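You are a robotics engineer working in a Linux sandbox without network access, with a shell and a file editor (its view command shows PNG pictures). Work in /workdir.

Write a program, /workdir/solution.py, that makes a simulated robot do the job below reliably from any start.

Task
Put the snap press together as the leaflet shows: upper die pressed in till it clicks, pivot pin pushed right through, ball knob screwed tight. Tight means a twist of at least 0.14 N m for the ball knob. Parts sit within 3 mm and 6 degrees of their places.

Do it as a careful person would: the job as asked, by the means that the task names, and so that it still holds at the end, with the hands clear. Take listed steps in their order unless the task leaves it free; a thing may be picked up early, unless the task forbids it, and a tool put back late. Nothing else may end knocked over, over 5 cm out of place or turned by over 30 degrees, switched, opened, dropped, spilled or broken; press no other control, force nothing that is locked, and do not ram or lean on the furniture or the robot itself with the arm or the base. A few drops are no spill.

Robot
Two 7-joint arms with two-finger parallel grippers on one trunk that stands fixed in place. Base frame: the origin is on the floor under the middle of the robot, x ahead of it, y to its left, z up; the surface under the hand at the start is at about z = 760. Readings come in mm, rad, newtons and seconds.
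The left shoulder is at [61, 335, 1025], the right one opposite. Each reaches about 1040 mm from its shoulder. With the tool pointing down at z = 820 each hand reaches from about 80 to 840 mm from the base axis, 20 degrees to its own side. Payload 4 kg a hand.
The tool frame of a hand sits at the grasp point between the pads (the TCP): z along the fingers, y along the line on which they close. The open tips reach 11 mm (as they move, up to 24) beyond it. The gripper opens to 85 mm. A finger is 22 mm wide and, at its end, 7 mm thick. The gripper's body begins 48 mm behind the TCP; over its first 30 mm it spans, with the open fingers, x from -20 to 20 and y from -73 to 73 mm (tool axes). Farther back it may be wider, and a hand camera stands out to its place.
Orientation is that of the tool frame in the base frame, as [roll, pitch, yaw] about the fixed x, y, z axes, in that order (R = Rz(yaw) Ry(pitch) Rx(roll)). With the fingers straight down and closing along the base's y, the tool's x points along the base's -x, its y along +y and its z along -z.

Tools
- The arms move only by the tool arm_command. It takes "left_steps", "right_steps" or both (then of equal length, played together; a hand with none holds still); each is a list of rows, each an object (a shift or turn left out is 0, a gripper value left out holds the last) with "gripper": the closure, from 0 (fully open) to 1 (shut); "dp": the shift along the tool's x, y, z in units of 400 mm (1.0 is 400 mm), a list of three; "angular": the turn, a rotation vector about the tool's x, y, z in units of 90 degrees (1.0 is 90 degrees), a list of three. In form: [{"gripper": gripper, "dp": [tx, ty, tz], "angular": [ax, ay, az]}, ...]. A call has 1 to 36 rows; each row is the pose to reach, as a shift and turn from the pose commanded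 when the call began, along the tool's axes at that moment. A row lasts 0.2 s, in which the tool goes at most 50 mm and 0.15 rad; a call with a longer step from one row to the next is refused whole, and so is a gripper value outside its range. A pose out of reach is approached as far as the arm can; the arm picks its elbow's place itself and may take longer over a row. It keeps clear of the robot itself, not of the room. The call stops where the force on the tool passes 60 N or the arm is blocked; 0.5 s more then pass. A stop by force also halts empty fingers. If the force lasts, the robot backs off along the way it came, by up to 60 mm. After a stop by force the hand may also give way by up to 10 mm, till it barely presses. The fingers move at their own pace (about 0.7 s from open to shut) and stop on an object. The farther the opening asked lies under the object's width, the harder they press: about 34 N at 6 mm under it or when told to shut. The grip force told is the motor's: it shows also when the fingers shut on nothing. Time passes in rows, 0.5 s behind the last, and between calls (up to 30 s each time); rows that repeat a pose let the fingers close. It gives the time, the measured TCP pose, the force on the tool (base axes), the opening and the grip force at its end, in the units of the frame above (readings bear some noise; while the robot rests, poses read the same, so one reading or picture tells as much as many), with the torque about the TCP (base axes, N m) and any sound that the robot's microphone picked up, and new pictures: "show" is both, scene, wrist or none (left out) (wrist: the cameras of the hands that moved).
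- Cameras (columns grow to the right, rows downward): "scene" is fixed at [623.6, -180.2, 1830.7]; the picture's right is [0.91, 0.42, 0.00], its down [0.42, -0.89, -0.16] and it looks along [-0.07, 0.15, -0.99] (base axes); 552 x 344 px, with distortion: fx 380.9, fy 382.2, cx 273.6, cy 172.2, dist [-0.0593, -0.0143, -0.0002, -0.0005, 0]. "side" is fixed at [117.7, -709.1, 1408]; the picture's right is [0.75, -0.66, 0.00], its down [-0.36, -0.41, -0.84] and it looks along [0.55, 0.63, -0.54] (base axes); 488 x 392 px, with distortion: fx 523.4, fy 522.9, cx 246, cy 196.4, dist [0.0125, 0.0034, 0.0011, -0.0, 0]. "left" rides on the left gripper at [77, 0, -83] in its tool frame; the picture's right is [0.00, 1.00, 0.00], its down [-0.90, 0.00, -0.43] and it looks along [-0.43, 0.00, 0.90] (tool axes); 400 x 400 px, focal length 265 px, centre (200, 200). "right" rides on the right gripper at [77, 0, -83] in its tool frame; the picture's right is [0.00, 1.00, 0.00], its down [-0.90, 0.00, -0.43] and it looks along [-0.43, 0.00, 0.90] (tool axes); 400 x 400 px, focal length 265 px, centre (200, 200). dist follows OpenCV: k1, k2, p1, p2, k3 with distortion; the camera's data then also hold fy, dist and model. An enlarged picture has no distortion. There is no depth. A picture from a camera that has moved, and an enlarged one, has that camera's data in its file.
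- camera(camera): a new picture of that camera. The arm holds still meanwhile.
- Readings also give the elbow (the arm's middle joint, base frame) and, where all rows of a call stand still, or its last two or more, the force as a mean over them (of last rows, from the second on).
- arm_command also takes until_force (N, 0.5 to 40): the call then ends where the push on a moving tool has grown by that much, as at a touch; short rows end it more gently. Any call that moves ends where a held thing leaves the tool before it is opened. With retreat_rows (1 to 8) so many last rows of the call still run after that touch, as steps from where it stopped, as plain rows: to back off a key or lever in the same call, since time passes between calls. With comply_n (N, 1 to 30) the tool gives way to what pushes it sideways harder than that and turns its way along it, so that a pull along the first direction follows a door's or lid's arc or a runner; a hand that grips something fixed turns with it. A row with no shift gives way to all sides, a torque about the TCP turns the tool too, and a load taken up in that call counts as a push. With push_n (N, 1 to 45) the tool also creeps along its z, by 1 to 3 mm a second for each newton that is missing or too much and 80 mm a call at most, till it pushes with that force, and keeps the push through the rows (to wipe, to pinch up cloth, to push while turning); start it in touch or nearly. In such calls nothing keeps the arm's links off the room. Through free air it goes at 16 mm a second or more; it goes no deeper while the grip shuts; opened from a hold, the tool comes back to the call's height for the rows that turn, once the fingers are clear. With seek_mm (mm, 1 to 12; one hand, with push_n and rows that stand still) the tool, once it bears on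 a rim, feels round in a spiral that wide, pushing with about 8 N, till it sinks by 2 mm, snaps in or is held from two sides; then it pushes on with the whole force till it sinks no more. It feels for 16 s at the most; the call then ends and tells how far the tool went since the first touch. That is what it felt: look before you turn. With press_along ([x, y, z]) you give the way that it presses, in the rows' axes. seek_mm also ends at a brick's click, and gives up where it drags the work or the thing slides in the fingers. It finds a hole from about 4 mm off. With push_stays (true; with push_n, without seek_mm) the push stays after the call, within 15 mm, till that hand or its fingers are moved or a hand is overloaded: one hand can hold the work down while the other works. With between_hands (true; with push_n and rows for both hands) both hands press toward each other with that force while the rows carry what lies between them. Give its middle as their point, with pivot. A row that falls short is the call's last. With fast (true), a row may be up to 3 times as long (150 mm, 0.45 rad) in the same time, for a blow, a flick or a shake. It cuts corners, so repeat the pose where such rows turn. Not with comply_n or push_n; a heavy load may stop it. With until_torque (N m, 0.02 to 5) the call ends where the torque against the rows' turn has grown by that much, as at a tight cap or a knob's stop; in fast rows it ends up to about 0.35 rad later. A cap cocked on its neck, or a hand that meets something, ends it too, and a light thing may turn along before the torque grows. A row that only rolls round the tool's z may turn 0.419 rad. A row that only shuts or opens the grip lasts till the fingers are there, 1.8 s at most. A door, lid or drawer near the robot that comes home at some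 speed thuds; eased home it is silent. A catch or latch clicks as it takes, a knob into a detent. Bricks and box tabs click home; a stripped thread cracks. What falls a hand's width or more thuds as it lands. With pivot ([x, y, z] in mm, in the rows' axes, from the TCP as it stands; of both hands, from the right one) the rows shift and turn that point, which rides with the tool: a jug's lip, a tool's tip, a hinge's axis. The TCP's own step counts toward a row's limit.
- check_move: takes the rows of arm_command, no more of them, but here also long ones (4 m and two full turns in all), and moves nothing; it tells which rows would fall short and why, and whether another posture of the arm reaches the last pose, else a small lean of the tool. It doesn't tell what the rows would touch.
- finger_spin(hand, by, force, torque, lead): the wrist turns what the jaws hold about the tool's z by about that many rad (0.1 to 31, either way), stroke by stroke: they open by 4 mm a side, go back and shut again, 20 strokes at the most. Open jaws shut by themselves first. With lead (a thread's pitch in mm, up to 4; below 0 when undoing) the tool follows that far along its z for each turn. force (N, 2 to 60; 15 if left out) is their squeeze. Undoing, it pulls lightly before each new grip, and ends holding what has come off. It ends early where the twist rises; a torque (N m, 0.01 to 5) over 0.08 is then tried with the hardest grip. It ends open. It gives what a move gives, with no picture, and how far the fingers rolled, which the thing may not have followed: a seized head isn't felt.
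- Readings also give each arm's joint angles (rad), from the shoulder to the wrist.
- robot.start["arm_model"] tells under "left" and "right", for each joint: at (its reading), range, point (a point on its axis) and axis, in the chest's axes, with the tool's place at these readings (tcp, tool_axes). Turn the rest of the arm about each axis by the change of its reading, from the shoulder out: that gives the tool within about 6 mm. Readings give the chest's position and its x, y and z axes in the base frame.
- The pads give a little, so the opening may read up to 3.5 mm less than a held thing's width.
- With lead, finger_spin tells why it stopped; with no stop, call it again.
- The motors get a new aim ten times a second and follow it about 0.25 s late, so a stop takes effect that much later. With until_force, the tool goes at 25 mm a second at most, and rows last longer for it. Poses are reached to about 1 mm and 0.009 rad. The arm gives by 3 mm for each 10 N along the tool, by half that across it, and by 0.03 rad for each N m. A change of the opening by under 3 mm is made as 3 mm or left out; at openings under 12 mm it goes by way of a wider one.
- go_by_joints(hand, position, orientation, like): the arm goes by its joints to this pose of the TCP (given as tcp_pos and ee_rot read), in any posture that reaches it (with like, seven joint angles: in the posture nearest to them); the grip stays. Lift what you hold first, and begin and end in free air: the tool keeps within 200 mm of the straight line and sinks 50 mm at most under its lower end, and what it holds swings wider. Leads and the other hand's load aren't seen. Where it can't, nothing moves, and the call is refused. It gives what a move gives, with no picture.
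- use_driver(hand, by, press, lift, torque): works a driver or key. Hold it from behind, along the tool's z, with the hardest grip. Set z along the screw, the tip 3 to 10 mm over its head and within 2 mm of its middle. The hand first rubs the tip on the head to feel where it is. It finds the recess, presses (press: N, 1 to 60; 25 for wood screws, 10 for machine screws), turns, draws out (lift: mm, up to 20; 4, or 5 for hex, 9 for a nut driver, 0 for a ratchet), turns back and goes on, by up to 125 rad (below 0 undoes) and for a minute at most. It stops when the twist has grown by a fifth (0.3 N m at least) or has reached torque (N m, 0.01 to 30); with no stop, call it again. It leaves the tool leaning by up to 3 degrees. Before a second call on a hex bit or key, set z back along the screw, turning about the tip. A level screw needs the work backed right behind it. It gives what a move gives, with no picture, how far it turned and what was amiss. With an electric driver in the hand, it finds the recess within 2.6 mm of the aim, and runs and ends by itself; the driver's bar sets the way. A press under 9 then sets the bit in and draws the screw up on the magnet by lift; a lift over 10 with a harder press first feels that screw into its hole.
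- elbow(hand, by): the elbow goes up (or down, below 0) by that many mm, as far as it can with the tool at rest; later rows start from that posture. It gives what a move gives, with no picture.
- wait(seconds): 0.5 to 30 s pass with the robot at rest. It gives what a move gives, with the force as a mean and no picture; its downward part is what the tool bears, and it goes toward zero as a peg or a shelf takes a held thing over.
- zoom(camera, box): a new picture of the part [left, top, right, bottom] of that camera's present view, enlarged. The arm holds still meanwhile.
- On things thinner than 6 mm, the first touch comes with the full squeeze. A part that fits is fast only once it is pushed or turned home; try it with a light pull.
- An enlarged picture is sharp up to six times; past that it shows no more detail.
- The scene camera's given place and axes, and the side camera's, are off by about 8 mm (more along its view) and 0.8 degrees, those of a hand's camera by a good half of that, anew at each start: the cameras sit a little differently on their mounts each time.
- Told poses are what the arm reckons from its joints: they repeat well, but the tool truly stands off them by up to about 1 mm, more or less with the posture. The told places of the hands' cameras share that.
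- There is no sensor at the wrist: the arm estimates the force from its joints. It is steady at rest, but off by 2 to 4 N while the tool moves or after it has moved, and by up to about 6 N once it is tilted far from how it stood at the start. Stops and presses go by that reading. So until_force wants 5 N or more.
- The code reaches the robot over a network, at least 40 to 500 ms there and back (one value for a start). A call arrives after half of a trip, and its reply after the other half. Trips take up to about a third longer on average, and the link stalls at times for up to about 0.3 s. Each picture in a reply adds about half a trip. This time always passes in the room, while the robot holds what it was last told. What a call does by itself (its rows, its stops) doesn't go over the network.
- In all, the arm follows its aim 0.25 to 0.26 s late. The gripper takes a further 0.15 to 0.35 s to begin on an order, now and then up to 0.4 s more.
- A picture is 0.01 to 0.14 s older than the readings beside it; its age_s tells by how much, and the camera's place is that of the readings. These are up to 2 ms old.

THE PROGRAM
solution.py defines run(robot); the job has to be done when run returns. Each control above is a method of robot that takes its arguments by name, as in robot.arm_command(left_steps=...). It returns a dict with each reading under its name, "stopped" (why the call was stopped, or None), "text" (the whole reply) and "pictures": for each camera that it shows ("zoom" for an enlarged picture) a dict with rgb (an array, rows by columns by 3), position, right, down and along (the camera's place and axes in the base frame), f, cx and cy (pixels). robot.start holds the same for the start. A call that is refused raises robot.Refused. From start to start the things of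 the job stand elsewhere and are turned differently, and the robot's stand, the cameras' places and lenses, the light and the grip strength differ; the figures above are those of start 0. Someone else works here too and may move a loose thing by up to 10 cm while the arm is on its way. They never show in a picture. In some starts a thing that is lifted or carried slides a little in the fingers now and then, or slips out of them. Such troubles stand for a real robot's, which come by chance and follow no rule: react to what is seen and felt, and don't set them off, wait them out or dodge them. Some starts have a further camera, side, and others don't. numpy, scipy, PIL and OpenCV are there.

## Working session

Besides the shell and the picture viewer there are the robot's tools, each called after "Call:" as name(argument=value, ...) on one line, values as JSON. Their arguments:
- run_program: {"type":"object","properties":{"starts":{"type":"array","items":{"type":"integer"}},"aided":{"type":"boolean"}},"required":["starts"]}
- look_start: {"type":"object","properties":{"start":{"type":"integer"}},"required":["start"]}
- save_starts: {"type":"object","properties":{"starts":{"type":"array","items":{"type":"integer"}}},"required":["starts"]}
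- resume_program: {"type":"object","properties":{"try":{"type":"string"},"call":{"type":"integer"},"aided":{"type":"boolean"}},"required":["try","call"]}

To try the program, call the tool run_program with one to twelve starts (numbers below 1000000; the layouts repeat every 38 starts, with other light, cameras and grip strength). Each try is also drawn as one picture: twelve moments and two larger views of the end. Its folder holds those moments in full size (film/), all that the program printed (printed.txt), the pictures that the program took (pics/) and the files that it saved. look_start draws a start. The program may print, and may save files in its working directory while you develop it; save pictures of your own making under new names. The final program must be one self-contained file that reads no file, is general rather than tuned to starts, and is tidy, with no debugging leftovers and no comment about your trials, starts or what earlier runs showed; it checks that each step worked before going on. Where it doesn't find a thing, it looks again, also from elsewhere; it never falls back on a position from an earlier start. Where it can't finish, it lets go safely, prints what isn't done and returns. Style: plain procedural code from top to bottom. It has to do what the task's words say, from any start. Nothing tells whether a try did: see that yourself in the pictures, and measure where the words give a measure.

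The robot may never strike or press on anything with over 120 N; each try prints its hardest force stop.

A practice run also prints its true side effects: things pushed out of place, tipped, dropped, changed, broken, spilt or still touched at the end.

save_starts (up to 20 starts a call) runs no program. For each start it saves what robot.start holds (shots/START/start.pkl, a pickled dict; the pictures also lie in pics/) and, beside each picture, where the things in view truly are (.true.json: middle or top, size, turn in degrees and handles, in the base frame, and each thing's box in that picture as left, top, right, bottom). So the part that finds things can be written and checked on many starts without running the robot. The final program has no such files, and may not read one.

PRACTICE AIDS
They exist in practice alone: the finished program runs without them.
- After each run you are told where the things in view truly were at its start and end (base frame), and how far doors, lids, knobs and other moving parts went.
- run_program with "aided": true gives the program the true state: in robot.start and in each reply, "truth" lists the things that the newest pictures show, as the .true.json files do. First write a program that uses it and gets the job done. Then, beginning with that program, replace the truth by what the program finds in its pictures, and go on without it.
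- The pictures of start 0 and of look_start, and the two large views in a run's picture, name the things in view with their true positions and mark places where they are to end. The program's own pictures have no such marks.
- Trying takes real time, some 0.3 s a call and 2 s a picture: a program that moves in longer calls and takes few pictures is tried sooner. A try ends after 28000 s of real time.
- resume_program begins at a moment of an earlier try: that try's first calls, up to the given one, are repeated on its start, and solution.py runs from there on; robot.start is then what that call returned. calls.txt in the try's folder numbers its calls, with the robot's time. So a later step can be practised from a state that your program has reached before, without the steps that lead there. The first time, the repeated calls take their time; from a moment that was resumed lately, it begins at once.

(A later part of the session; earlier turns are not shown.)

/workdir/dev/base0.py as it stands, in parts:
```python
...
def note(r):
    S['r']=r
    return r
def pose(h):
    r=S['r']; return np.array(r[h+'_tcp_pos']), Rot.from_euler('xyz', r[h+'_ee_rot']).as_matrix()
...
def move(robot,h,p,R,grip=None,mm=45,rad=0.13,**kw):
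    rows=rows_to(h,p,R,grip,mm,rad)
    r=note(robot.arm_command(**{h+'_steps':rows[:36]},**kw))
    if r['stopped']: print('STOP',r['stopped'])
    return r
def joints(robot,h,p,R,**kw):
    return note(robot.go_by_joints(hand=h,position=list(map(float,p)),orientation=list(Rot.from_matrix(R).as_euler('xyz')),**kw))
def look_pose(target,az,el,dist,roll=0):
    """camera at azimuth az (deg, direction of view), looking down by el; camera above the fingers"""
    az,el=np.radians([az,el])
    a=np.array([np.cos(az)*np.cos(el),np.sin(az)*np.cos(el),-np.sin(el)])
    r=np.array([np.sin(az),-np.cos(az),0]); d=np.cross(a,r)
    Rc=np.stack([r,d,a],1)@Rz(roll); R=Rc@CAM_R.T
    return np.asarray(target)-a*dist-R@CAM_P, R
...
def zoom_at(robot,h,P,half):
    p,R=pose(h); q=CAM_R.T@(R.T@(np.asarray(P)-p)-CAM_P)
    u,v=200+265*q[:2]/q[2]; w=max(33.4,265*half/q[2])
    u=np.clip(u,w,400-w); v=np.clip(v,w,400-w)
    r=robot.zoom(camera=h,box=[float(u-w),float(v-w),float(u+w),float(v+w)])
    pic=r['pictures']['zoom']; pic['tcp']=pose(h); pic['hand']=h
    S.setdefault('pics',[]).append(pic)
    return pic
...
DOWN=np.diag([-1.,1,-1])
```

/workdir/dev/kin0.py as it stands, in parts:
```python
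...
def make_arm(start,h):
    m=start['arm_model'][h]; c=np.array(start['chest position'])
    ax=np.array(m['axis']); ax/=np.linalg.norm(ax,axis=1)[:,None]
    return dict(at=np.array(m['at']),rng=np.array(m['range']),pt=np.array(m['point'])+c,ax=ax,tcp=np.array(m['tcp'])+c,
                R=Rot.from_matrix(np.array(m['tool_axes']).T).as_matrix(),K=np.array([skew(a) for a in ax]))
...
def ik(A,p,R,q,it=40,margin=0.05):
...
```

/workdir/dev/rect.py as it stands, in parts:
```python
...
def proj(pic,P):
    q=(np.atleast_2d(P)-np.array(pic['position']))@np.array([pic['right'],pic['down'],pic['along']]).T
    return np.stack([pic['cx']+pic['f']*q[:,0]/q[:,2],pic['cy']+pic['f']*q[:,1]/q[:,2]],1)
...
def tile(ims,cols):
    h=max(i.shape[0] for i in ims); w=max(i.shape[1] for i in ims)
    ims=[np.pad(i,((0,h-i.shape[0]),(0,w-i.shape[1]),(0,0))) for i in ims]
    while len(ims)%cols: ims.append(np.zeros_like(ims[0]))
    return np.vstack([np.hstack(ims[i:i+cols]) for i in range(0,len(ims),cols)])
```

View /workdir/pics/m.png

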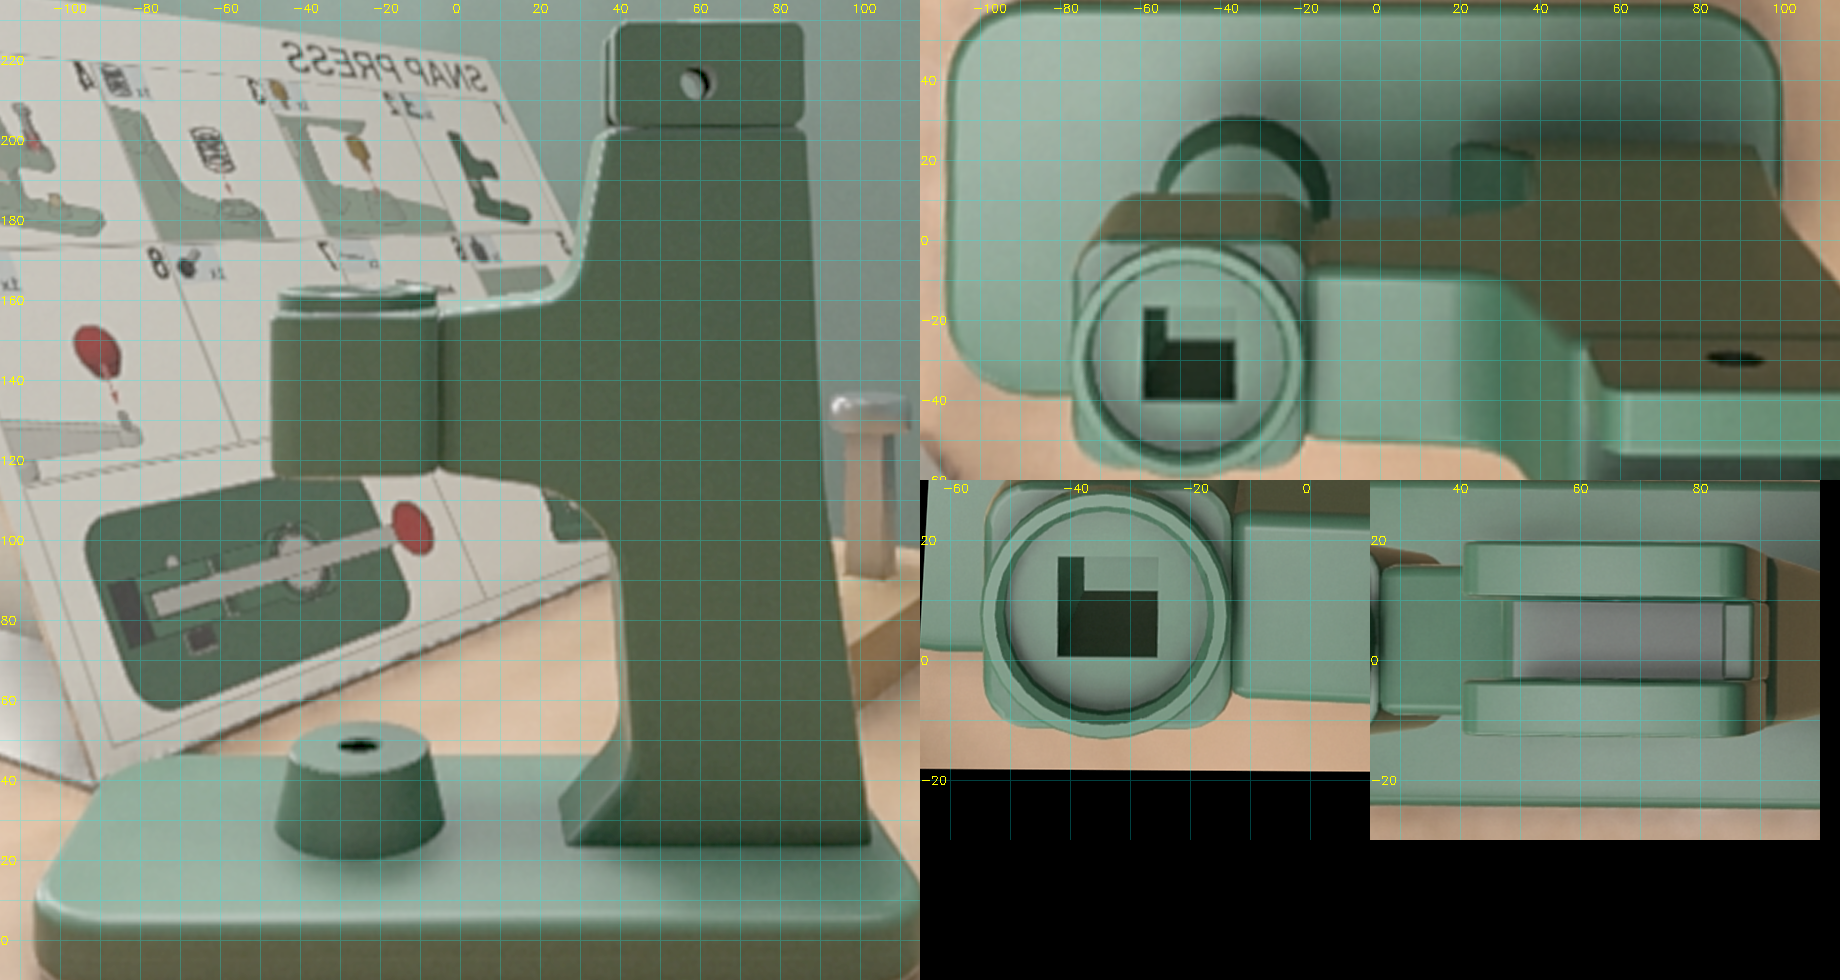

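```bash
cd /workdir; cat > dev/meas.py <<'EOF'
import numpy as np, cv2, pickle
from scipy.spatial import ConvexHull
from scipy.spatial.transform import Rotation as Rot
from scipy.optimize import least_squares
from scipy.ndimage import map_coordinates
from rect import tile
def Rz(a): return Rot.from_euler('z',a,degrees=True).as_matrix()
def circle(r,z,n=40):
    a=np.arange(n)*2*np.pi/n; return np.stack([r*np.cos(a),r*np.sin(a),np.full(n,float(z))],1)
def lathe(*prof,n=40): return np.vstack([circle(r,z,n) for r,z in prof])
def slab(poly,r,z0,z1,f):
    """convex polygon core (already inset), corner radius r, edge fillet f, along z"""
    a=np.radians([0,30,60,90]); prof=[(r-f+f*np.cos(t),z) for t in a for z in (z1-f+f*np.sin(t),z0+f-f*np.sin(t))]
    return (np.c_[np.array(poly,float),np.zeros(len(poly))][:,None]+lathe(*prof,n=24)[None]).reshape(-1,3)
def rect(x0,x1,y0,y1,r): return [(x0+r,y0+r),(x1-r,y0+r),(x1-r,y1-r),(x0+r,y1-r)]
def xz(p): return p[:,[0,2,1]]
def build(solids,curves):
    V=np.vstack(list(solids)+[c for c,n in curves]); k=np.cumsum([0]+[len(s) for s in solids]+[len(c) for c,n in curves])
    return V,k
def samples(model,C,Rc,K,step=6,shape=(400,400)):
    solids,curves=model; V,k=build(solids,curves)
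    q=(V-C)@Rc; uv=K[1:]+K[0]*q[:,:2]/q[:,2:]
    I=[];J=[];O=[];hulls=[]
    for s in range(len(solids)):
        h=k[s]+cv2.convexHull(uv[k[s]:k[s+1]].astype(np.float32),returnPoints=False)[:,0]; hulls.append(h)
    loops=hulls+[np.arange(k[len(solids)+i],k[len(solids)+i+1]) for i in range(len(curves))]
    out=[]
    for o,h in enumerate(loops):
        if o>=len(solids):
            c,n=curves[o-len(solids)]; d=C-c[0]
            if np.dot(n,d)<0.15*np.linalg.norm(d): continue
        j=np.roll(h,-1); L=np.linalg.norm(uv[j]-uv[h],axis=1); cum=np.r_[0,np.cumsum(L)]
        s=np.arange(step/2,cum[-1],step); e=np.searchsorted(cum,s)-1; t=(s-cum[e])/L[e]
        a,b=h[e],j[e]; t3=t*q[a,2]/(t*q[a,2]+(1-t)*q[b,2])
        p=uv[a]+t[:,None]*(uv[b]-uv[a]); T=(uv[b]-uv[a])/L[e][:,None]; N=np.c_[T[:,1],-T[:,0]]
        ok=(p>6).all(1)&(p<np.array(shape[::-1])-6).all(1)
        P=V[a]+t3[:,None]*(V[b]-V[a])
        for s2,sol in enumerate(solids):
            if s2==o or not ok.any(): continue
            if o<len(solids):
                poly=uv[hulls[s2]].astype(np.float32)
                ins=np.array([cv2.pointPolygonTest(poly,tuple(map(float,x)),True)>-2 if kk else False for x,kk in zip(p,ok)])
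                ok&=~ins
            else:
                E=ConvexHull(sol).equations; D=C-P; D/=np.linalg.norm(D,axis=1)[:,None]
                num=-(P@E[:,:3].T+E[:,3]+0.15); den=D@E[:,:3].T
                with np.errstate(all='ignore'): tt=num/den
                tin=np.where(den<0,tt,-1e9).max(1); tout=np.where(den>0,tt,1e9).min(1)
                ok&=~((tout>np.maximum(tin,1.5)))
        out.append(np.c_[a,b,t3,p,N,np.full(len(a),o)][ok])
    return np.vstack(out)
def edges(img,p,N,rng):
    s=np.arange(-rng-1,rng+1.01,0.5); T=np.c_[-N[:,1],N[:,0]]
    prof=0
    for w in (-1.5,0,1.5):
        xy=(p[:,None]+s[None,:,None]*N[:,None]+w*T[:,None]-0.5).astype(np.float32)
        prof=prof+cv2.remap(img,xy[...,0],xy[...,1],cv2.INTER_CUBIC,borderMode=cv2.BORDER_REPLICATE)/3
    g=np.linalg.norm(prof[:,2:]-prof[:,:-2],axis=2); s=s[1:-1]
    pk=(g[:,1:-1]>=g[:,2:])&(g[:,1:-1]>=g[:,:-2])
    sc=pk*g[:,1:-1]*np.exp(-0.5*(s[1:-1]/(0.7*rng))**2); i=sc.argmax(1)+1; r=np.arange(len(p))
    a,b,c=g[r,i-1],g[r,i],g[r,i+1]
    return s[i]+0.5*np.clip((a-c)/(2*(a-2*b+c)-1e-9),-1,1), b*pk[r,i-1]
def cam(pic,he):
    R=np.array([pic['right'],pic['down'],pic['along']]).T; R=Rot.from_matrix(R).as_matrix()
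    return np.array(pic['position'])+R@he[:3], R@Rot.from_rotvec(np.array(he[3:])/300).as_matrix()
def solve(pics,modelf,posef,camf,D,free,ranges,prior={},verbose=True):
    """D dict of scalars. ranges in mm"""
    D=dict(D); D0=dict(D); imgs=[cv2.GaussianBlur(np.sqrt(p['rgb'].astype(np.float32)/255)*255,(0,0),0.7) for p in pics]
    def local(i,D):
        C,Rc=camf(i,D); o,R=posef(D); return R.T@(C-o),R.T@Rc
    Ks=[np.array([p['f'],p['cx'],p['cy']]) for p in pics]
    for rng in ranges:
        m=modelf(D); obs=[]
        for i,p in enumerate(pics):
            C,Rc=local(i,D); S=samples(m,C,Rc,Ks[i],shape=p['rgb'].shape[:2])
            mmpx=np.linalg.norm(C-np.vstack(m[0]).mean(0))/p['f']
            if len(S)==0: obs.append(None); continue
            d,g=edges(imgs[i],S[:,3:5],S[:,5:7],np.ceil(max(2,rng/mmpx)))
            obs.append((S,S[:,3:5]+d[:,None]*S[:,5:7],np.minimum(g/8,1)*(g>2),mmpx))
        def res(x,raw=False):
            E=dict(D); E.update(zip(free,x)); V,k=build(*modelf(E)); out=[]
            for i,o in enumerate(obs):
                if o is None: continue
                S,e,w,mmpx=o; C,Rc=local(i,E); a,b=S[:,0].astype(int),S[:,1].astype(int)
                q=(V[a]+S[:,2:3]*(V[b]-V[a])-C)@Rc; uv=Ks[i][1:]+Ks[i][0]*q[:,:2]/q[:,2:]
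                out.append(((uv-e)*S[:,5:7]).sum(1)*mmpx*w)
            if raw: return out
            return np.concatenate(out+[[(E[k]-D0[k])*prior.get(k,0.05) for k in free]])
        x=np.array([D[k] for k in free],float)
        for _ in range(2):
            r=res(x); Jm=np.stack([(res(x+np.eye(len(x))[k]*0.01)-r)/0.01 for k in range(len(x))],1); dx=np.zeros(len(x))
            for __ in range(8):
                rr=r+Jm@dx; w=1/(1+(rr/max(0.12,rng*0.25))**2); w[-len(x):]=1
                dx=-np.linalg.solve(Jm.T@(Jm*w[:,None]),Jm.T@(w*r))
            x=x+dx
        D.update(zip(free,x))
    if verbose: print('med',[round(float(np.median(np.abs(r))),2) for r in res(x,True)])
    ims=[]
    for i,p in enumerate(pics):
        im=(255*(p['rgb'][...,::-1]/255.)**0.7).astype(np.uint8).copy(); C,Rc=local(i,D)
        for s in samples(modelf(D),C,Rc,Ks[i],shape=p['rgb'].shape[:2]): im[int(s[4]),int(s[3])]=(255,0,255)
        ims.append(im if p['down'][2]<0 else im[::-1,::-1])
    return D,ims
def frame(D):
    g=type('G',(),D)
    sq=np.array([[-1,-1,0],[1,-1,0],[1,1,0],[-1,1,0.]])*g.sq+[0,0,g.hz1]; up=(0,0,1)
    solids=[slab(rect(g.bx0,g.bx1,-g.by,g.by,g.br),g.br,g.bz0,g.bz,g.bf),
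      lathe((g.ar0,g.bz),(g.ar1,g.az)),
      slab(rect(-g.hw,g.hw,-g.hw,g.hw,g.hr),g.hr,g.hz0,g.hz1,g.hf),
      lathe((g.rr,g.hz1),(g.rr,g.rz-0.5),(g.rr-0.5,g.rz)),
      xz(slab([(19,g.m0),(75,g.m1),(75,g.m2),(19,g.m3)],3,-g.cy,g.cy,3)),
      xz(slab([(g.c0,22),(g.c1,22),(g.c2,g.cz-3),(g.c3,g.cz-3),(g.c4,160)],3,-g.cy,g.cy,3)),
      xz(slab(rect(g.kx0,g.kx1,g.cz,g.kz,g.kr),g.kr,g.ky0,g.ky1,g.kf)),xz(slab(rect(g.kx0,g.kx1,g.cz,g.kz,g.kr),g.kr,-g.ky1,-g.ky0,g.kf))]
    curves=[(circle(g.ah,g.az),up),(circle(g.ar1-0.3,g.az),up),(sq,up),(circle(g.ri,g.rz),up),
       (xz(circle(g.ph,g.ky1)+[g.px,g.pz,0]),(0,1,0)),(xz(circle(g.ph,-g.ky1)+[g.px,g.pz,0]),(0,-1,0))]
    return solids,curves
FD=dict(bx0=-75,bx1=135,by=50,br=22,bz0=1,bz=22,bf=5,ar0=20.5,ar1=16.5,az=40,hw=20,hr=6,hz0=110,hz1=152,hf=2,rr=20.5,rz=156,ri=17,sq=8.4,ah=4.7,
  m0=115,m1=110,m2=154,m3=148,cy=16,c0=76,c1=127,c2=113,c3=68,c4=62,cz=197,kx0=68,kx1=116,kz=223,kr=4,ky0=6.6,ky1=16,kf=1.5,px=88,pz=208,ph=4.3)
EOF
cat > dev/m1.py <<'EOF'
from meas import *
P=pickle.load(open('../runs/008_start0/pics.pkl','rb'))
off=np.array([p['tcp'][1].T@(np.array(p['position'])-p['tcp'][0]) for p in P]); print(off.mean(0),off.std(0), np.mean([p['tcp'][1].T@p['along'] for p in P],0))
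ids=[i for i in range(24) if i not in (18,22)]; pics=[P[i] for i in ids]
D=dict(FD,x=634+30*np.cos(np.radians(-54)),y=-166+30*np.sin(np.radians(-54)),z=760,yaw=126*2,**{'h%d'%i:0 for i in range(6)})
D.update({'v%d_%d'%(v,k):0 for v in range(6) for k in range(3)})
posef=lambda D:(np.array([D['x'],D['y'],D['z']]),Rz(D['yaw']/2))
def camf(i,D):
    C,R=cam(pics[i],[D['h%d'%k] for k in range(6)]); return C+[D['v%d_%d'%(ids[i]//4,k)] for k in range(3)],R
base=['x','y','yaw']+['h%d'%i for i in range(6)]
D,ims=solve(pics,frame,posef,camf,D,base,[12,10,8,5,3])
print({k:round(D[k],2) for k in base})
vs=[k for k in D if k[0]=='v']
D,ims=solve(pics,frame,posef,camf,D,base+[k for k in FD if k not in('bz0',)]+vs,[3,2,1.5,1,0.7,0.5],prior={k:1.0 for k in vs})
print({k:round(float(D[k]),2) for k in D})
pickle.dump(D,open('D.pkl','wb'))
cv2.imwrite('../pics/m.png',tile([ims[ids.index(i)] for i in (0,1,2,3,5,6,7,11,16,17,19,23)],4))
EOF
cd dev; time python3 m1.py
```

```text
[ 76.86564163  -0.13064137 -82.93048766] [0.47310028 0.54150291 0.29463265] [-4.30209167e-01 -5.84259391e-04  9.02740018e-01]
med [1.15, 0.81, 1.24, 0.45, 0.72, 0.53, 0.61, 0.8, 0.66, 0.47, 0.7, 0.67, 0.74, 0.61, 0.61, 0.47, 0.93, 0.59, 1.01, 0.52, 0.22, 0.34]
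{'x': np.float64(651.76), 'y': np.float64(-192.65), 'yaw': np.float64(252.26), 'h0': np.float64(-1.41), 'h1': np.float64(-9.34), 'h2': np.float64(3.67), 'h3': np.float64(-3.6), 'h4': np.float64(-1.58), 'h5': np.float64(-5.29)}
med [0.14, 0.07, 0.07, 0.04, 0.22, 0.06, 0.06, 0.07, 0.26, 0.09, 0.15, 0.07, 0.23, 0.13, 0.15, 0.06, 0.13, 0.13, 0.15, 0.11, 0.04, 0.04]
{'bx0': -74.81, 'bx1': 135.13, 'by': 49.86, 'br': 22.36, 'bz0': 1.0, 'bz': 18.4, 'bf': 3.35, 'ar0': 21.84, 'ar1': 17.94, 'az': 38.71, 'hw': 20.88, 'hr': 8.26, 'hz0': 111.52, 'hz1': 150.98, 'hf': 1.46, 'rr': 20.74, 'rz': 154.7, 'ri': 17.93, 'sq': 8.4, 'ah': 4.67, 'm0': 114.62, 'm1': 106.0, 'm2': 155.16, 'm3': 147.99, 'cy': 15.79, 'c0': 75.39, 'c1': 117.18, 'c2': 109.27, 'c3': 64.63, 'c4': 58.11, 'cz': 196.32, 'kx0': 65.07, 'kx1': 110.97, 'kz': 222.22, 'kr': 3.6, 'ky0': 7.1, 'ky1': 15.98, 'kf': 0.34, 'px': 85.28, 'pz': 207.49, 'ph': 4.36, 'x': 650.96, 'y': -191.5, 'z': 760.0, 'yaw': 251.67, 'h0': -1.67, 'h1': -3.36, 'h2': 7.31, 'h3': 1.86, 'h4': -1.43, 'h5': -1.14, 'v0_0': 0.57, 'v0_1': -0.63, 'v0_2': 0.26, 'v1_0': -0.03, 'v1_1': 0.21, 'v1_2': -0.19, 'v2_0': -0.28, 'v2_1': -0.01, 'v2_2': -0.03, 'v3_0': -0.25, 'v3_1': 0.09, 'v3_2': -0.06, 'v4_0': 0.38, 'v4_1': 0.14, 'v4_2': 0.25, 'v5_0': -0.39, 'v5_1': 0.19, 'v5_2': -0.27}
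real	0m13.706s
user	0m14.691s
sys	0m0.292s
```

View /workdir/pics/m.png

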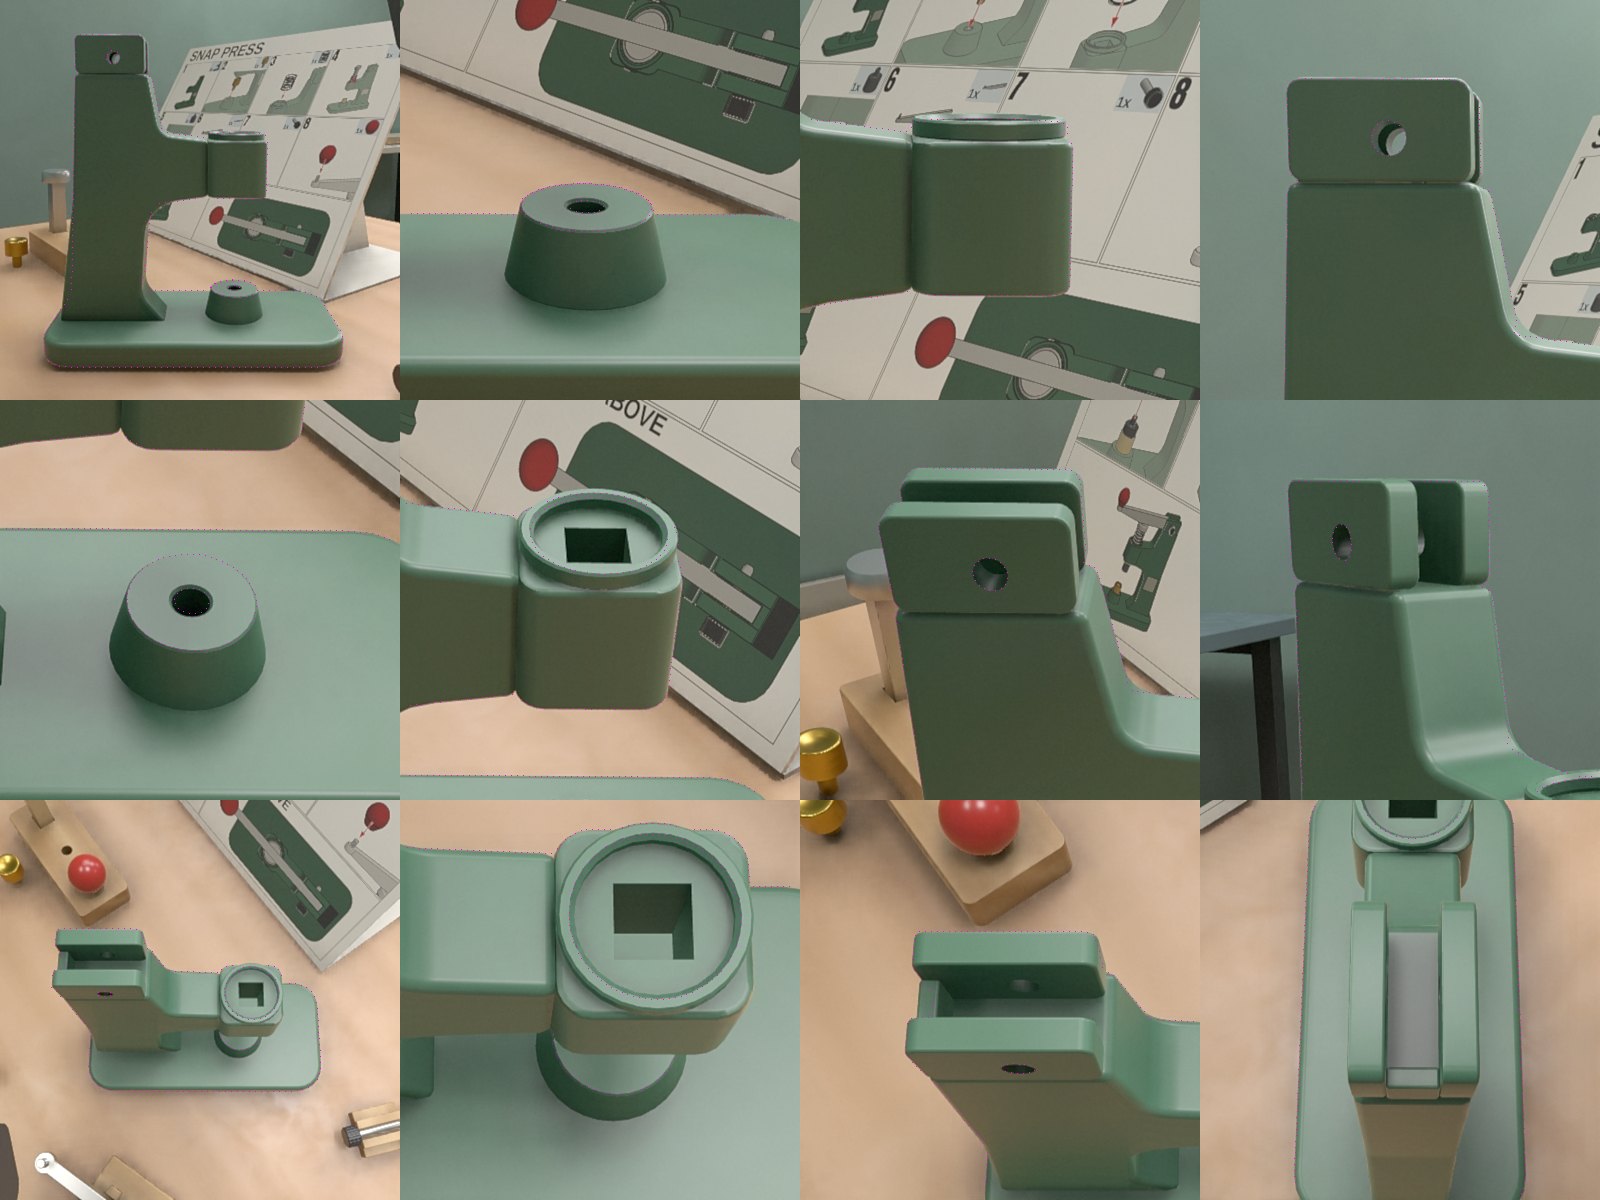

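```bash
cd /workdir/dev; cat > m2.py <<'EOF'
from meas import *
P=pickle.load(open('../runs/008_start0/pics.pkl','rb')); D0=pickle.load(open('D.pkl','rb'))
off=np.array([p['tcp'][1].T@(np.array(p['position'])-p['tcp'][0]) for p in P]); print(off[[0,1,2,4,5,8,9,12,16,20,24,28,32,33,34,35]].round(2).T)
he=[D0['h%d'%k] for k in range(6)]
def lever(D):
    g=type('G',(),D)
    # origin at the hole, x to the heel
    solids=[xz(slab([(g.x1-3,g.z0+3),(g.x1-3,g.z1-3),(-16,g.z1-3),(-16,g.z0+3)],3,-g.w,g.w,0.5)),
      xz(slab([(-16,g.z0+.5),(g.xk,g.z0+.5),(g.xs+5,g.zb+.5),(g.xs+5,g.zt-.5),(g.xk,g.z1-.5),(-16,g.z1-.5)],.5,-g.w,g.w,0.5)),
      lathe((g.rb-1.5,g.b0),(g.rb,g.b0+1.5),(g.rb,g.b1-1.5),(g.rb-1.5,g.b1))+[g.xs,0,0],
      lathe((g.rs,g.b1),(g.rs,g.s1-1),(g.rs-1,g.s1))+[g.xs,0,0]]
    curves=[(xz(circle(g.ph,g.w)),(0,1,0)),(xz(circle(g.ph,-g.w)),(0,-1,0))]
    return solids,curves
LD=dict(x1=20,z0=-11,z1=11,w=6,xk=-105,xs=-185,zb=0,zt=11,rb=9,b0=-1,b1=11,rs=4,s1=23,ph=4.4)
ids=[25,26,27,28,29,30,31]; pics=[P[i] for i in ids]
c=np.array([468,-221,779.])+Rz(-88)@[87,0,0]
D=dict(LD,x=c[0],y=c[1],z=779,yaw=-88*2)
posef=lambda D:(np.array([D['x'],D['y'],D['z']]),Rz(D['yaw']/2))
camf=lambda i,D:cam(pics[i],he)
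D,ims=solve(pics,lever,posef,camf,D,['x','y','z','yaw'],[3,2,2])
D,ims=solve(pics,lever,posef,camf,D,['x','y','z','yaw']+list(LD),[3,2,1.5,1,0.7],prior={k:0.3 for k in LD})
print({k:round(float(D[k]),2) for k in D})
out=[ims[i] for i in (0,1,2,4,6)]
def pin(D):
    g=type('G',(),D)
    return [lathe((g.rh-.7,-g.lh),(g.rh,.7-g.lh),(g.rh,-.7),(g.rh-.7,0)),lathe((g.r,0),(g.r,g.l-g.lc),(g.rt,g.l))],[]
PD=dict(rh=9,lh=12,r=4,l=38,lc=3,rt=2.5)
pics=[P[32],P[33]]; d=Rz(-41)[:,0]; c=np.array([651,-334,778.])-13*d
D=dict(PD,x=c[0],y=c[1],z=778,yaw=-41*2)
posef=lambda D:(np.array([D['x'],D['y'],D['z']]),Rz(D['yaw']/2)@np.array([[0,0,1],[0,1,0],[-1,0,0.]]))
D,ims=solve(pics,pin,posef,camf,D,['x','y','z','yaw'],[2,1.5,1])
D,ims=solve(pics,pin,posef,camf,D,['x','y','z','yaw']+list(PD),[1.5,1,0.7],prior={k:0.3 for k in PD})
print({k:round(float(D[k]),2) for k in D}); out+=ims
import rect as RC
rs=[]
for i,c,hh,w in ((44,(656,89,760),36,20),(45,(579,84,760),36,20),(46,(482,-17,760),40,22),(47,(690,11,786),42,22),(42,(718,97,766),100,25)):
    p=P[i]; d=np.array(c)-p['position']; d[2]=0; d/=np.linalg.norm(d)
    rs.append(RC.rect(p,c,np.cross(d,[0,0,1.]),np.array([0,0,1.]),(-w-5,w+5),(-10,hh+5),7 if hh<60 else 3.6,grid=5,gain=1.5))
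cv2.imwrite('../pics/m.png',tile([tile(out,4),np.hstack([np.pad(r,((0,420-r.shape[0]),(0,0),(0,0))) for r in rs])],1)[:1230])
EOF
python3 m2.py
```

```text
[[ 7.743e+01  7.743e+01  7.743e+01  7.717e+01  7.717e+01  7.753e+01
   7.760e+01  7.717e+01  7.624e+01  7.648e+01  7.731e+01  7.647e+01
   7.737e+01  7.652e+01  7.608e+01  7.608e+01]
 [-2.500e-01 -2.500e-01 -2.500e-01 -4.000e-02 -4.000e-02  1.200e-01
   1.200e-01 -2.900e-01  2.600e-01 -3.000e-02 -1.100e-01  6.000e-02
  -2.600e-01  2.400e-01 -8.300e-01 -8.300e-01]
 [-8.321e+01 -8.321e+01 -8.321e+01 -8.257e+01 -8.257e+01 -8.265e+01
  -8.258e+01 -8.286e+01 -8.271e+01 -8.241e+01 -8.295e+01 -8.287e+01
  -8.283e+01 -8.277e+01 -8.294e+01 -8.294e+01]]
med [0.42, 0.27, 0.22, 1.25, 1.15, 1.16, 0.48]
med [0.06, 0.04, 0.05, 0.21, 0.11, 0.04, 0.07]
{'x1': 18.96, 'z0': -10.8, 'z1': 13.05, 'w': 4.86, 'xk': -105.08, 'xs': -186.45, 'zb': 0.46, 'zt': 12.81, 'rb': 7.45, 'b0': 0.06, 'b1': 14.02, 'rs': 3.5, 's1': 24.6, 'ph': 4.49, 'x': 470.0, 'y': -310.11, 'z': 776.27, 'yaw': -176.9}
med [0.21, 0.17]
med [0.07, 0.1]
{'rh': 8.94, 'lh': 11.77, 'r': 3.71, 'l': 38.25, 'lc': 2.71, 'rt': 2.27, 'x': 639.35, 'y': -326.24, 'z': 777.53, 'yaw': -81.8}
```

View /workdir/pics/m.png

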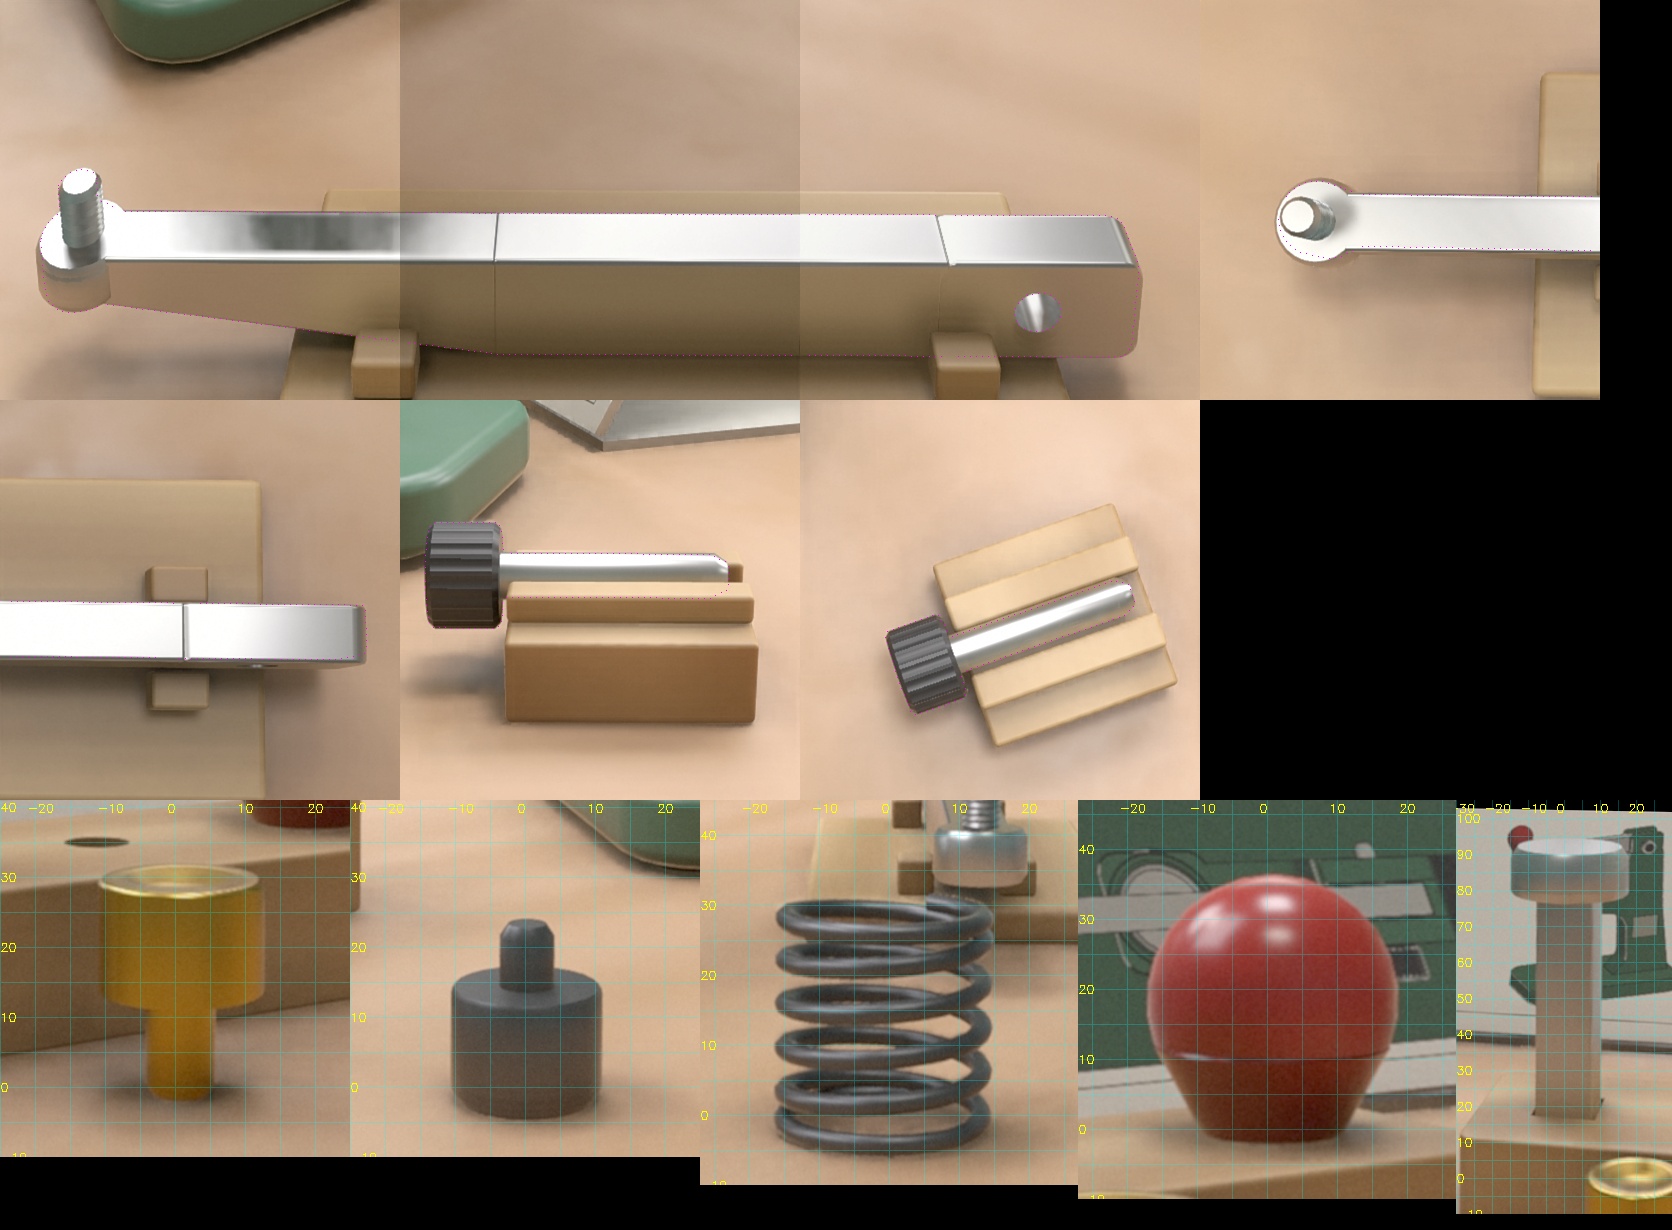

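```bash
cd /workdir
cat > dev/e4.py <<'EOF'
def run(robot):
    note(robot.start)
    A=make_arm(robot.start,'right')
    move(robot,'left',[330,380,1150],DOWN)
    o=np.array([651,-191.5,760]); P=o+[0,0,150]
    p,R=look_pose(P,20,60,220); print(p)
    q0=np.array(S['r']['right_joint angles']); rng=np.random.default_rng(0)
    ph=p+[0,0,130]
    Q,ok=ik(A,ph,R,q0+rng.normal(0,0.7,(30,7)),margin=0.3); Q=Q[ok]
    Q=Q[np.argsort(np.abs(Q-q0).max(1))]
    for q in Q[[3,1,2,0]]:
        t=S['r']['time_s']; qa=np.array(S['r']['right_joint angles'])
        try:
            r=joints(robot,'right',ph,R,like=q.tolist()); print('like',q.round(2),(r['right_joint angles']-q).round(3),round(r['time_s']-t,1),np.abs(q-qa).max().round(2),(pose('right')[0]-ph).round(1))
        except robot.Refused as e: print(q.round(2),e)
    move(robot,'right',p,R); print(S['r']['right_joint angles'])
    log=[]
    for d in ([0,0,0],[0,0,0],[0.3,0,0],[0.3,0,0],[-0.6,0,0],[0,0.5,0],[0,-0.5,0],[0,0,1],[0,0,-1],[5,0,0],[-5,0,0],[0,20,0],[0,-20,0],[0,0,-40],[0,0,40],[0,0,0]):
        r=note(robot.arm_command(right_steps=[dict(dp=[x/400 for x in d])]))
        a=pose('right'); z=zoom_at(robot,'right',P,45); z['d']=d; z['q']=r['right_joint angles']; z['f_']=r['right_ft_force']
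        z['after']=robot.wait(seconds=0.5)['right_tcp_pos']
    pickle.dump(S['pics'],open('pics.pkl','wb'))
    move(robot,'right',p+[0,0,150],R); joints(robot,'right',[400,-330,1100],DOWN)
    joints(robot,'right',[657,-340,1050],Rz(-41)@DOWN)
    move(robot,'right',[661,-343,786],Rz(-41)@DOWN,grip=0.2)
    print(note(robot.arm_command(right_steps=[dict(gripper=1)]*4))['right_opening'])
    move(robot,'right',[640,-420,790],Rz(-41)@DOWN,mm=10)
    note(robot.arm_command(right_steps=[dict(gripper=0.2)]*4))
    move(robot,'right',[640,-420,900],Rz(-41)@DOWN)
EOF
cat dev/base0.py dev/kin0.py dev/e4.py > solution.py
```

```text
(no output)
```

Call:
run_program(starts=[0], aided=true)

```text
start 0: the program ran to its end; ended at 68 s after 62 calls; force stops 0; side effects: none; picture: runs/009_start0/film.png
truly, at the start (base frame, mm): snap press frame middle [634.0, -166.0, 872.0], turned 126.0 degrees; lower die middle [656.0, 89.0, 775.0], turned 101.0 degrees; return spring middle [482.0, -17.0, 776.0], turned -118.0 degrees; square ram middle [718.0, 97.0, 812.0], turned -108.0 degrees; press lever middle [468.0, -221.0, 785.0], turned -88.0 degrees; pivot pin middle [651.0, -334.0, 778.0], turned -131.0 degrees; upper die middle [579.0, 84.0, 772.0], turned -133.0 degrees; ball knob middle [690.0, 11.0, 804.0], turned -108.0 degrees; lever rest middle [469.0, -238.0, 768.0], turned -88.0 degrees; die rack middle [704.0, 54.0, 779.0], turned -108.0 degrees; pin cradle middle [657.0, -340.0, 769.0], turned -131.0 degrees
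truly, at the end (base frame, mm): snap press frame middle [634.0, -166.0, 872.0], turned 126.0 degrees; lower die middle [656.0, 89.0, 775.0], turned 101.0 degrees; return spring middle [482.0, -17.0, 776.0], turned -118.0 degrees; square ram middle [718.0, 97.0, 812.0], turned -108.0 degrees; press lever middle [468.0, -221.0, 785.0], turned -88.0 degrees; pivot pin middle [630.0, -411.0, 778.0], turned -130.0 degrees; upper die middle [579.0, 84.0, 772.0], turned -133.0 degrees; ball knob middle [690.0, 11.0, 804.0], turned -108.0 degrees; pin cradle middle [637.0, -416.0, 769.0], turned -130.0 degrees; lever rest middle [469.0, -238.0, 768.0], turned -88.0 degrees; interfacing sheet middle [612.0, -813.0, 760.0], its own corners [[758.0, -1039.0, 760.0], [855.0, -712.0, 760.0], [472.0, -595.0, 760.0], [375.0, -922.0, 761.0]], 100% lying open
[ 570.86161841 -220.66798552  990.04031838]
like [-0.63  0.01 -0.7   2.06 -1.07  0.25  1.22] [-0.103  0.005 -0.099 -0.    -0.017  0.005  0.022] 5.3 1.54 [-0.5 -0.  -0.1]
like [-1.16  0.06 -1.26  2.05 -0.94  0.21  1.12] [ 0.036 -0.008  0.041  0.003 -0.039  0.003  0.031] 1.9 0.46 [-0.1 -0.2 -0.3]
like [-1.09  0.04 -1.18  2.05 -0.99  0.23  1.16] [-0.031  0.005 -0.036  0.002  0.005 -0.01  -0.007] 0.8 0.04 [-0.1 -0.  -0.3]
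like [-1.2   0.07 -1.31  2.05 -0.9   0.2   1.08] [ 0.016 -0.005  0.019  0.003 -0.031  0.     0.027] 1.1 0.09 [-0.1 -0.1 -0.3]
[-0.787, 0.524, -1.152, 2.307, -0.524, -0.459, 0.899]
40.0
```

```bash
cd /workdir/dev; cat > m3.py <<'EOF'
from meas import *
np.set_printoptions(precision=2,suppress=True,linewidth=170)
P=pickle.load(open('../runs/009_start0/pics.pkl','rb')); D0=pickle.load(open('D.pkl','rb'))
he=[D0['h%d'%k] for k in range(6)]
posef=lambda D:(np.array([D['x'],D['y'],D['z']]),Rz(D['yaw']/2))
cum=np.zeros(3); R0=P[0]['tcp'][1]
for p in P:
    cum=cum+R0@p['d']
    D,_=solve([p],frame,posef,lambda i,D:cam(p,he),D0,['x','y','z'],[2,1,0.5],verbose=False)
    e=np.array([D[k]-D0[k] for k in 'xyz'])
    print(p['d'],'tcp-cmd',p['tcp'][0]-P[0]['tcp'][0]-cum,'after',np.array(p['after'])-p['tcp'][0],'cam-cmd',np.array(p['position'])-P[0]['position']-cum,'rot',1000*(np.array(p['along'])-P[0]['along']),'frame err',e,p['f_'])
EOF
python3 m3.py
```

```text
[0, 0, 0] tcp-cmd [0. 0. 0.] after [0. 0. 0.] cam-cmd [0. 0. 0.] rot [0. 0. 0.] frame err [-0.78  0.42  1.3 ] [-1.5, 1.1, -2.4]
[0, 0, 0] tcp-cmd [0. 0. 0.] after [0. 0. 0.] cam-cmd [0. 0. 0.] rot [-0.2  0.1 -0.1] frame err [-0.75  0.38  1.36] [-1.6, 1.0, -2.2]
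[0.3, 0, 0] tcp-cmd [ 0.34 -0.96  1.05] after [-0.1  0.2 -0.1] cam-cmd [ 0.24 -1.26  1.05] rot [0.3 0.  0.2] frame err [-0.85  0.28  1.45] [-1.4, -0.1, -2.5]
[0.3, 0, 0] tcp-cmd [ 0.08 -0.82  0.71] after [0. 0. 0.] cam-cmd [-0.02 -1.22  0.61] rot [0.  0.1 0. ] frame err [-0.75  0.29  1.16] [-1.4, -0.2, -2.4]
[-0.6, 0, 0] tcp-cmd [ 0.1 -0.7  0.1] after [ 0.1 -0.1  0.1] cam-cmd [ 0.4 -1.   0. ] rot [-0.5  0.3 -0.2] frame err [-0.62  0.28  1.04] [-2.0, -0.5, -1.9]
[0, 0.5, 0] tcp-cmd [ 0.03 -0.33  0.2 ] after [0. 0. 0.] cam-cmd [ 0.23 -0.63  0.1 ] rot [-0.2  0.1 -0.1] frame err [-0.64  0.32  1.  ] [-2.2, -1.0, -2.0]
[0, -0.5, 0] tcp-cmd [ 0.2 -0.8  0.2] after [0. 0. 0.] cam-cmd [ 0.4 -1.1  0.1] rot [-0.2  0.1 -0.1] frame err [-0.65  0.32  1.04] [-2.2, -0.7, -2.0]
[0, 0, 1] tcp-cmd [ 0.63 -0.79  0.57] after [-0.1  0.   0.1] cam-cmd [ 0.83 -0.89  0.47] rot [-0.5  0.3 -0.2] frame err [-0.59  0.36  0.98] [-2.1, -0.2, -2.0]
[0, 0, -1] tcp-cmd [ 0.2 -0.7  0.2] after [0.1 0.  0. ] cam-cmd [ 0.2 -0.9  0.2] rot [0.1 0.1 0.1] frame err [-0.8   0.51  1.26] [-1.9, 0.6, -0.8]
[5, 0, 0] tcp-cmd [ 0.04 -0.57  0.38] after [0.  0.  0.2] cam-cmd [ 0.34 -0.37  0.38] rot [-1.   0.2 -0.5] frame err [-0.57  0.59  0.89] [-2.1, 1.4, -2.7]
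[-5, 0, 0] tcp-cmd [-0.2 -0.9  0.6] after [0. 0. 0.] cam-cmd [-0.2 -1.   0.6] rot [0.1 0.1 0.1] frame err [-0.78  0.42  1.14] [-1.0, 1.8, -2.1]
[0, 20, 0] tcp-cmd [-0.13 -0.64  0.54] after [0.  0.2 0.1] cam-cmd [-0.03 -0.84  0.44] rot [-0.3  0.8  0. ] frame err [-0.82  0.38  1.09] [-0.2, 1.5, -2.5]
[0, -20, 0] tcp-cmd [-0.1 -0.3  0.5] after [0.2 0.  0.1] cam-cmd [ 0.1 -0.2  0.4] rot [-0.1 -0.1  0. ] frame err [-0.48  0.44  1.24] [-1.7, 1.0, -1.8]
[0, 0, -40] tcp-cmd [ 0.21 -1.03  0.06] after [0.3 0.4 0.1] cam-cmd [ 0.01 -0.63  0.16] rot [-0.2 -1.1 -0.3] frame err [-0.97  0.5   1.49] [-1.8, 1.5, -1.8]
[0, 0, 40] tcp-cmd [ 0.1 -0.3  0.2] after [-0.1  0.   0.3] cam-cmd [ 0.4 -0.6 -0.1] rot [-0.6  1.2  0. ] frame err [-0.78  0.58  1.06] [0.1, -0.4, -3.5]
[0, 0, 0] tcp-cmd [ 0.  -0.3  0.5] after [-0.1  0.   0. ] cam-cmd [ 0.3 -0.5  0.2] rot [-0.3  0.3 -0.1] frame err [-0.66  0.53  0.91] [-0.6, -1.2, -2.8]
```

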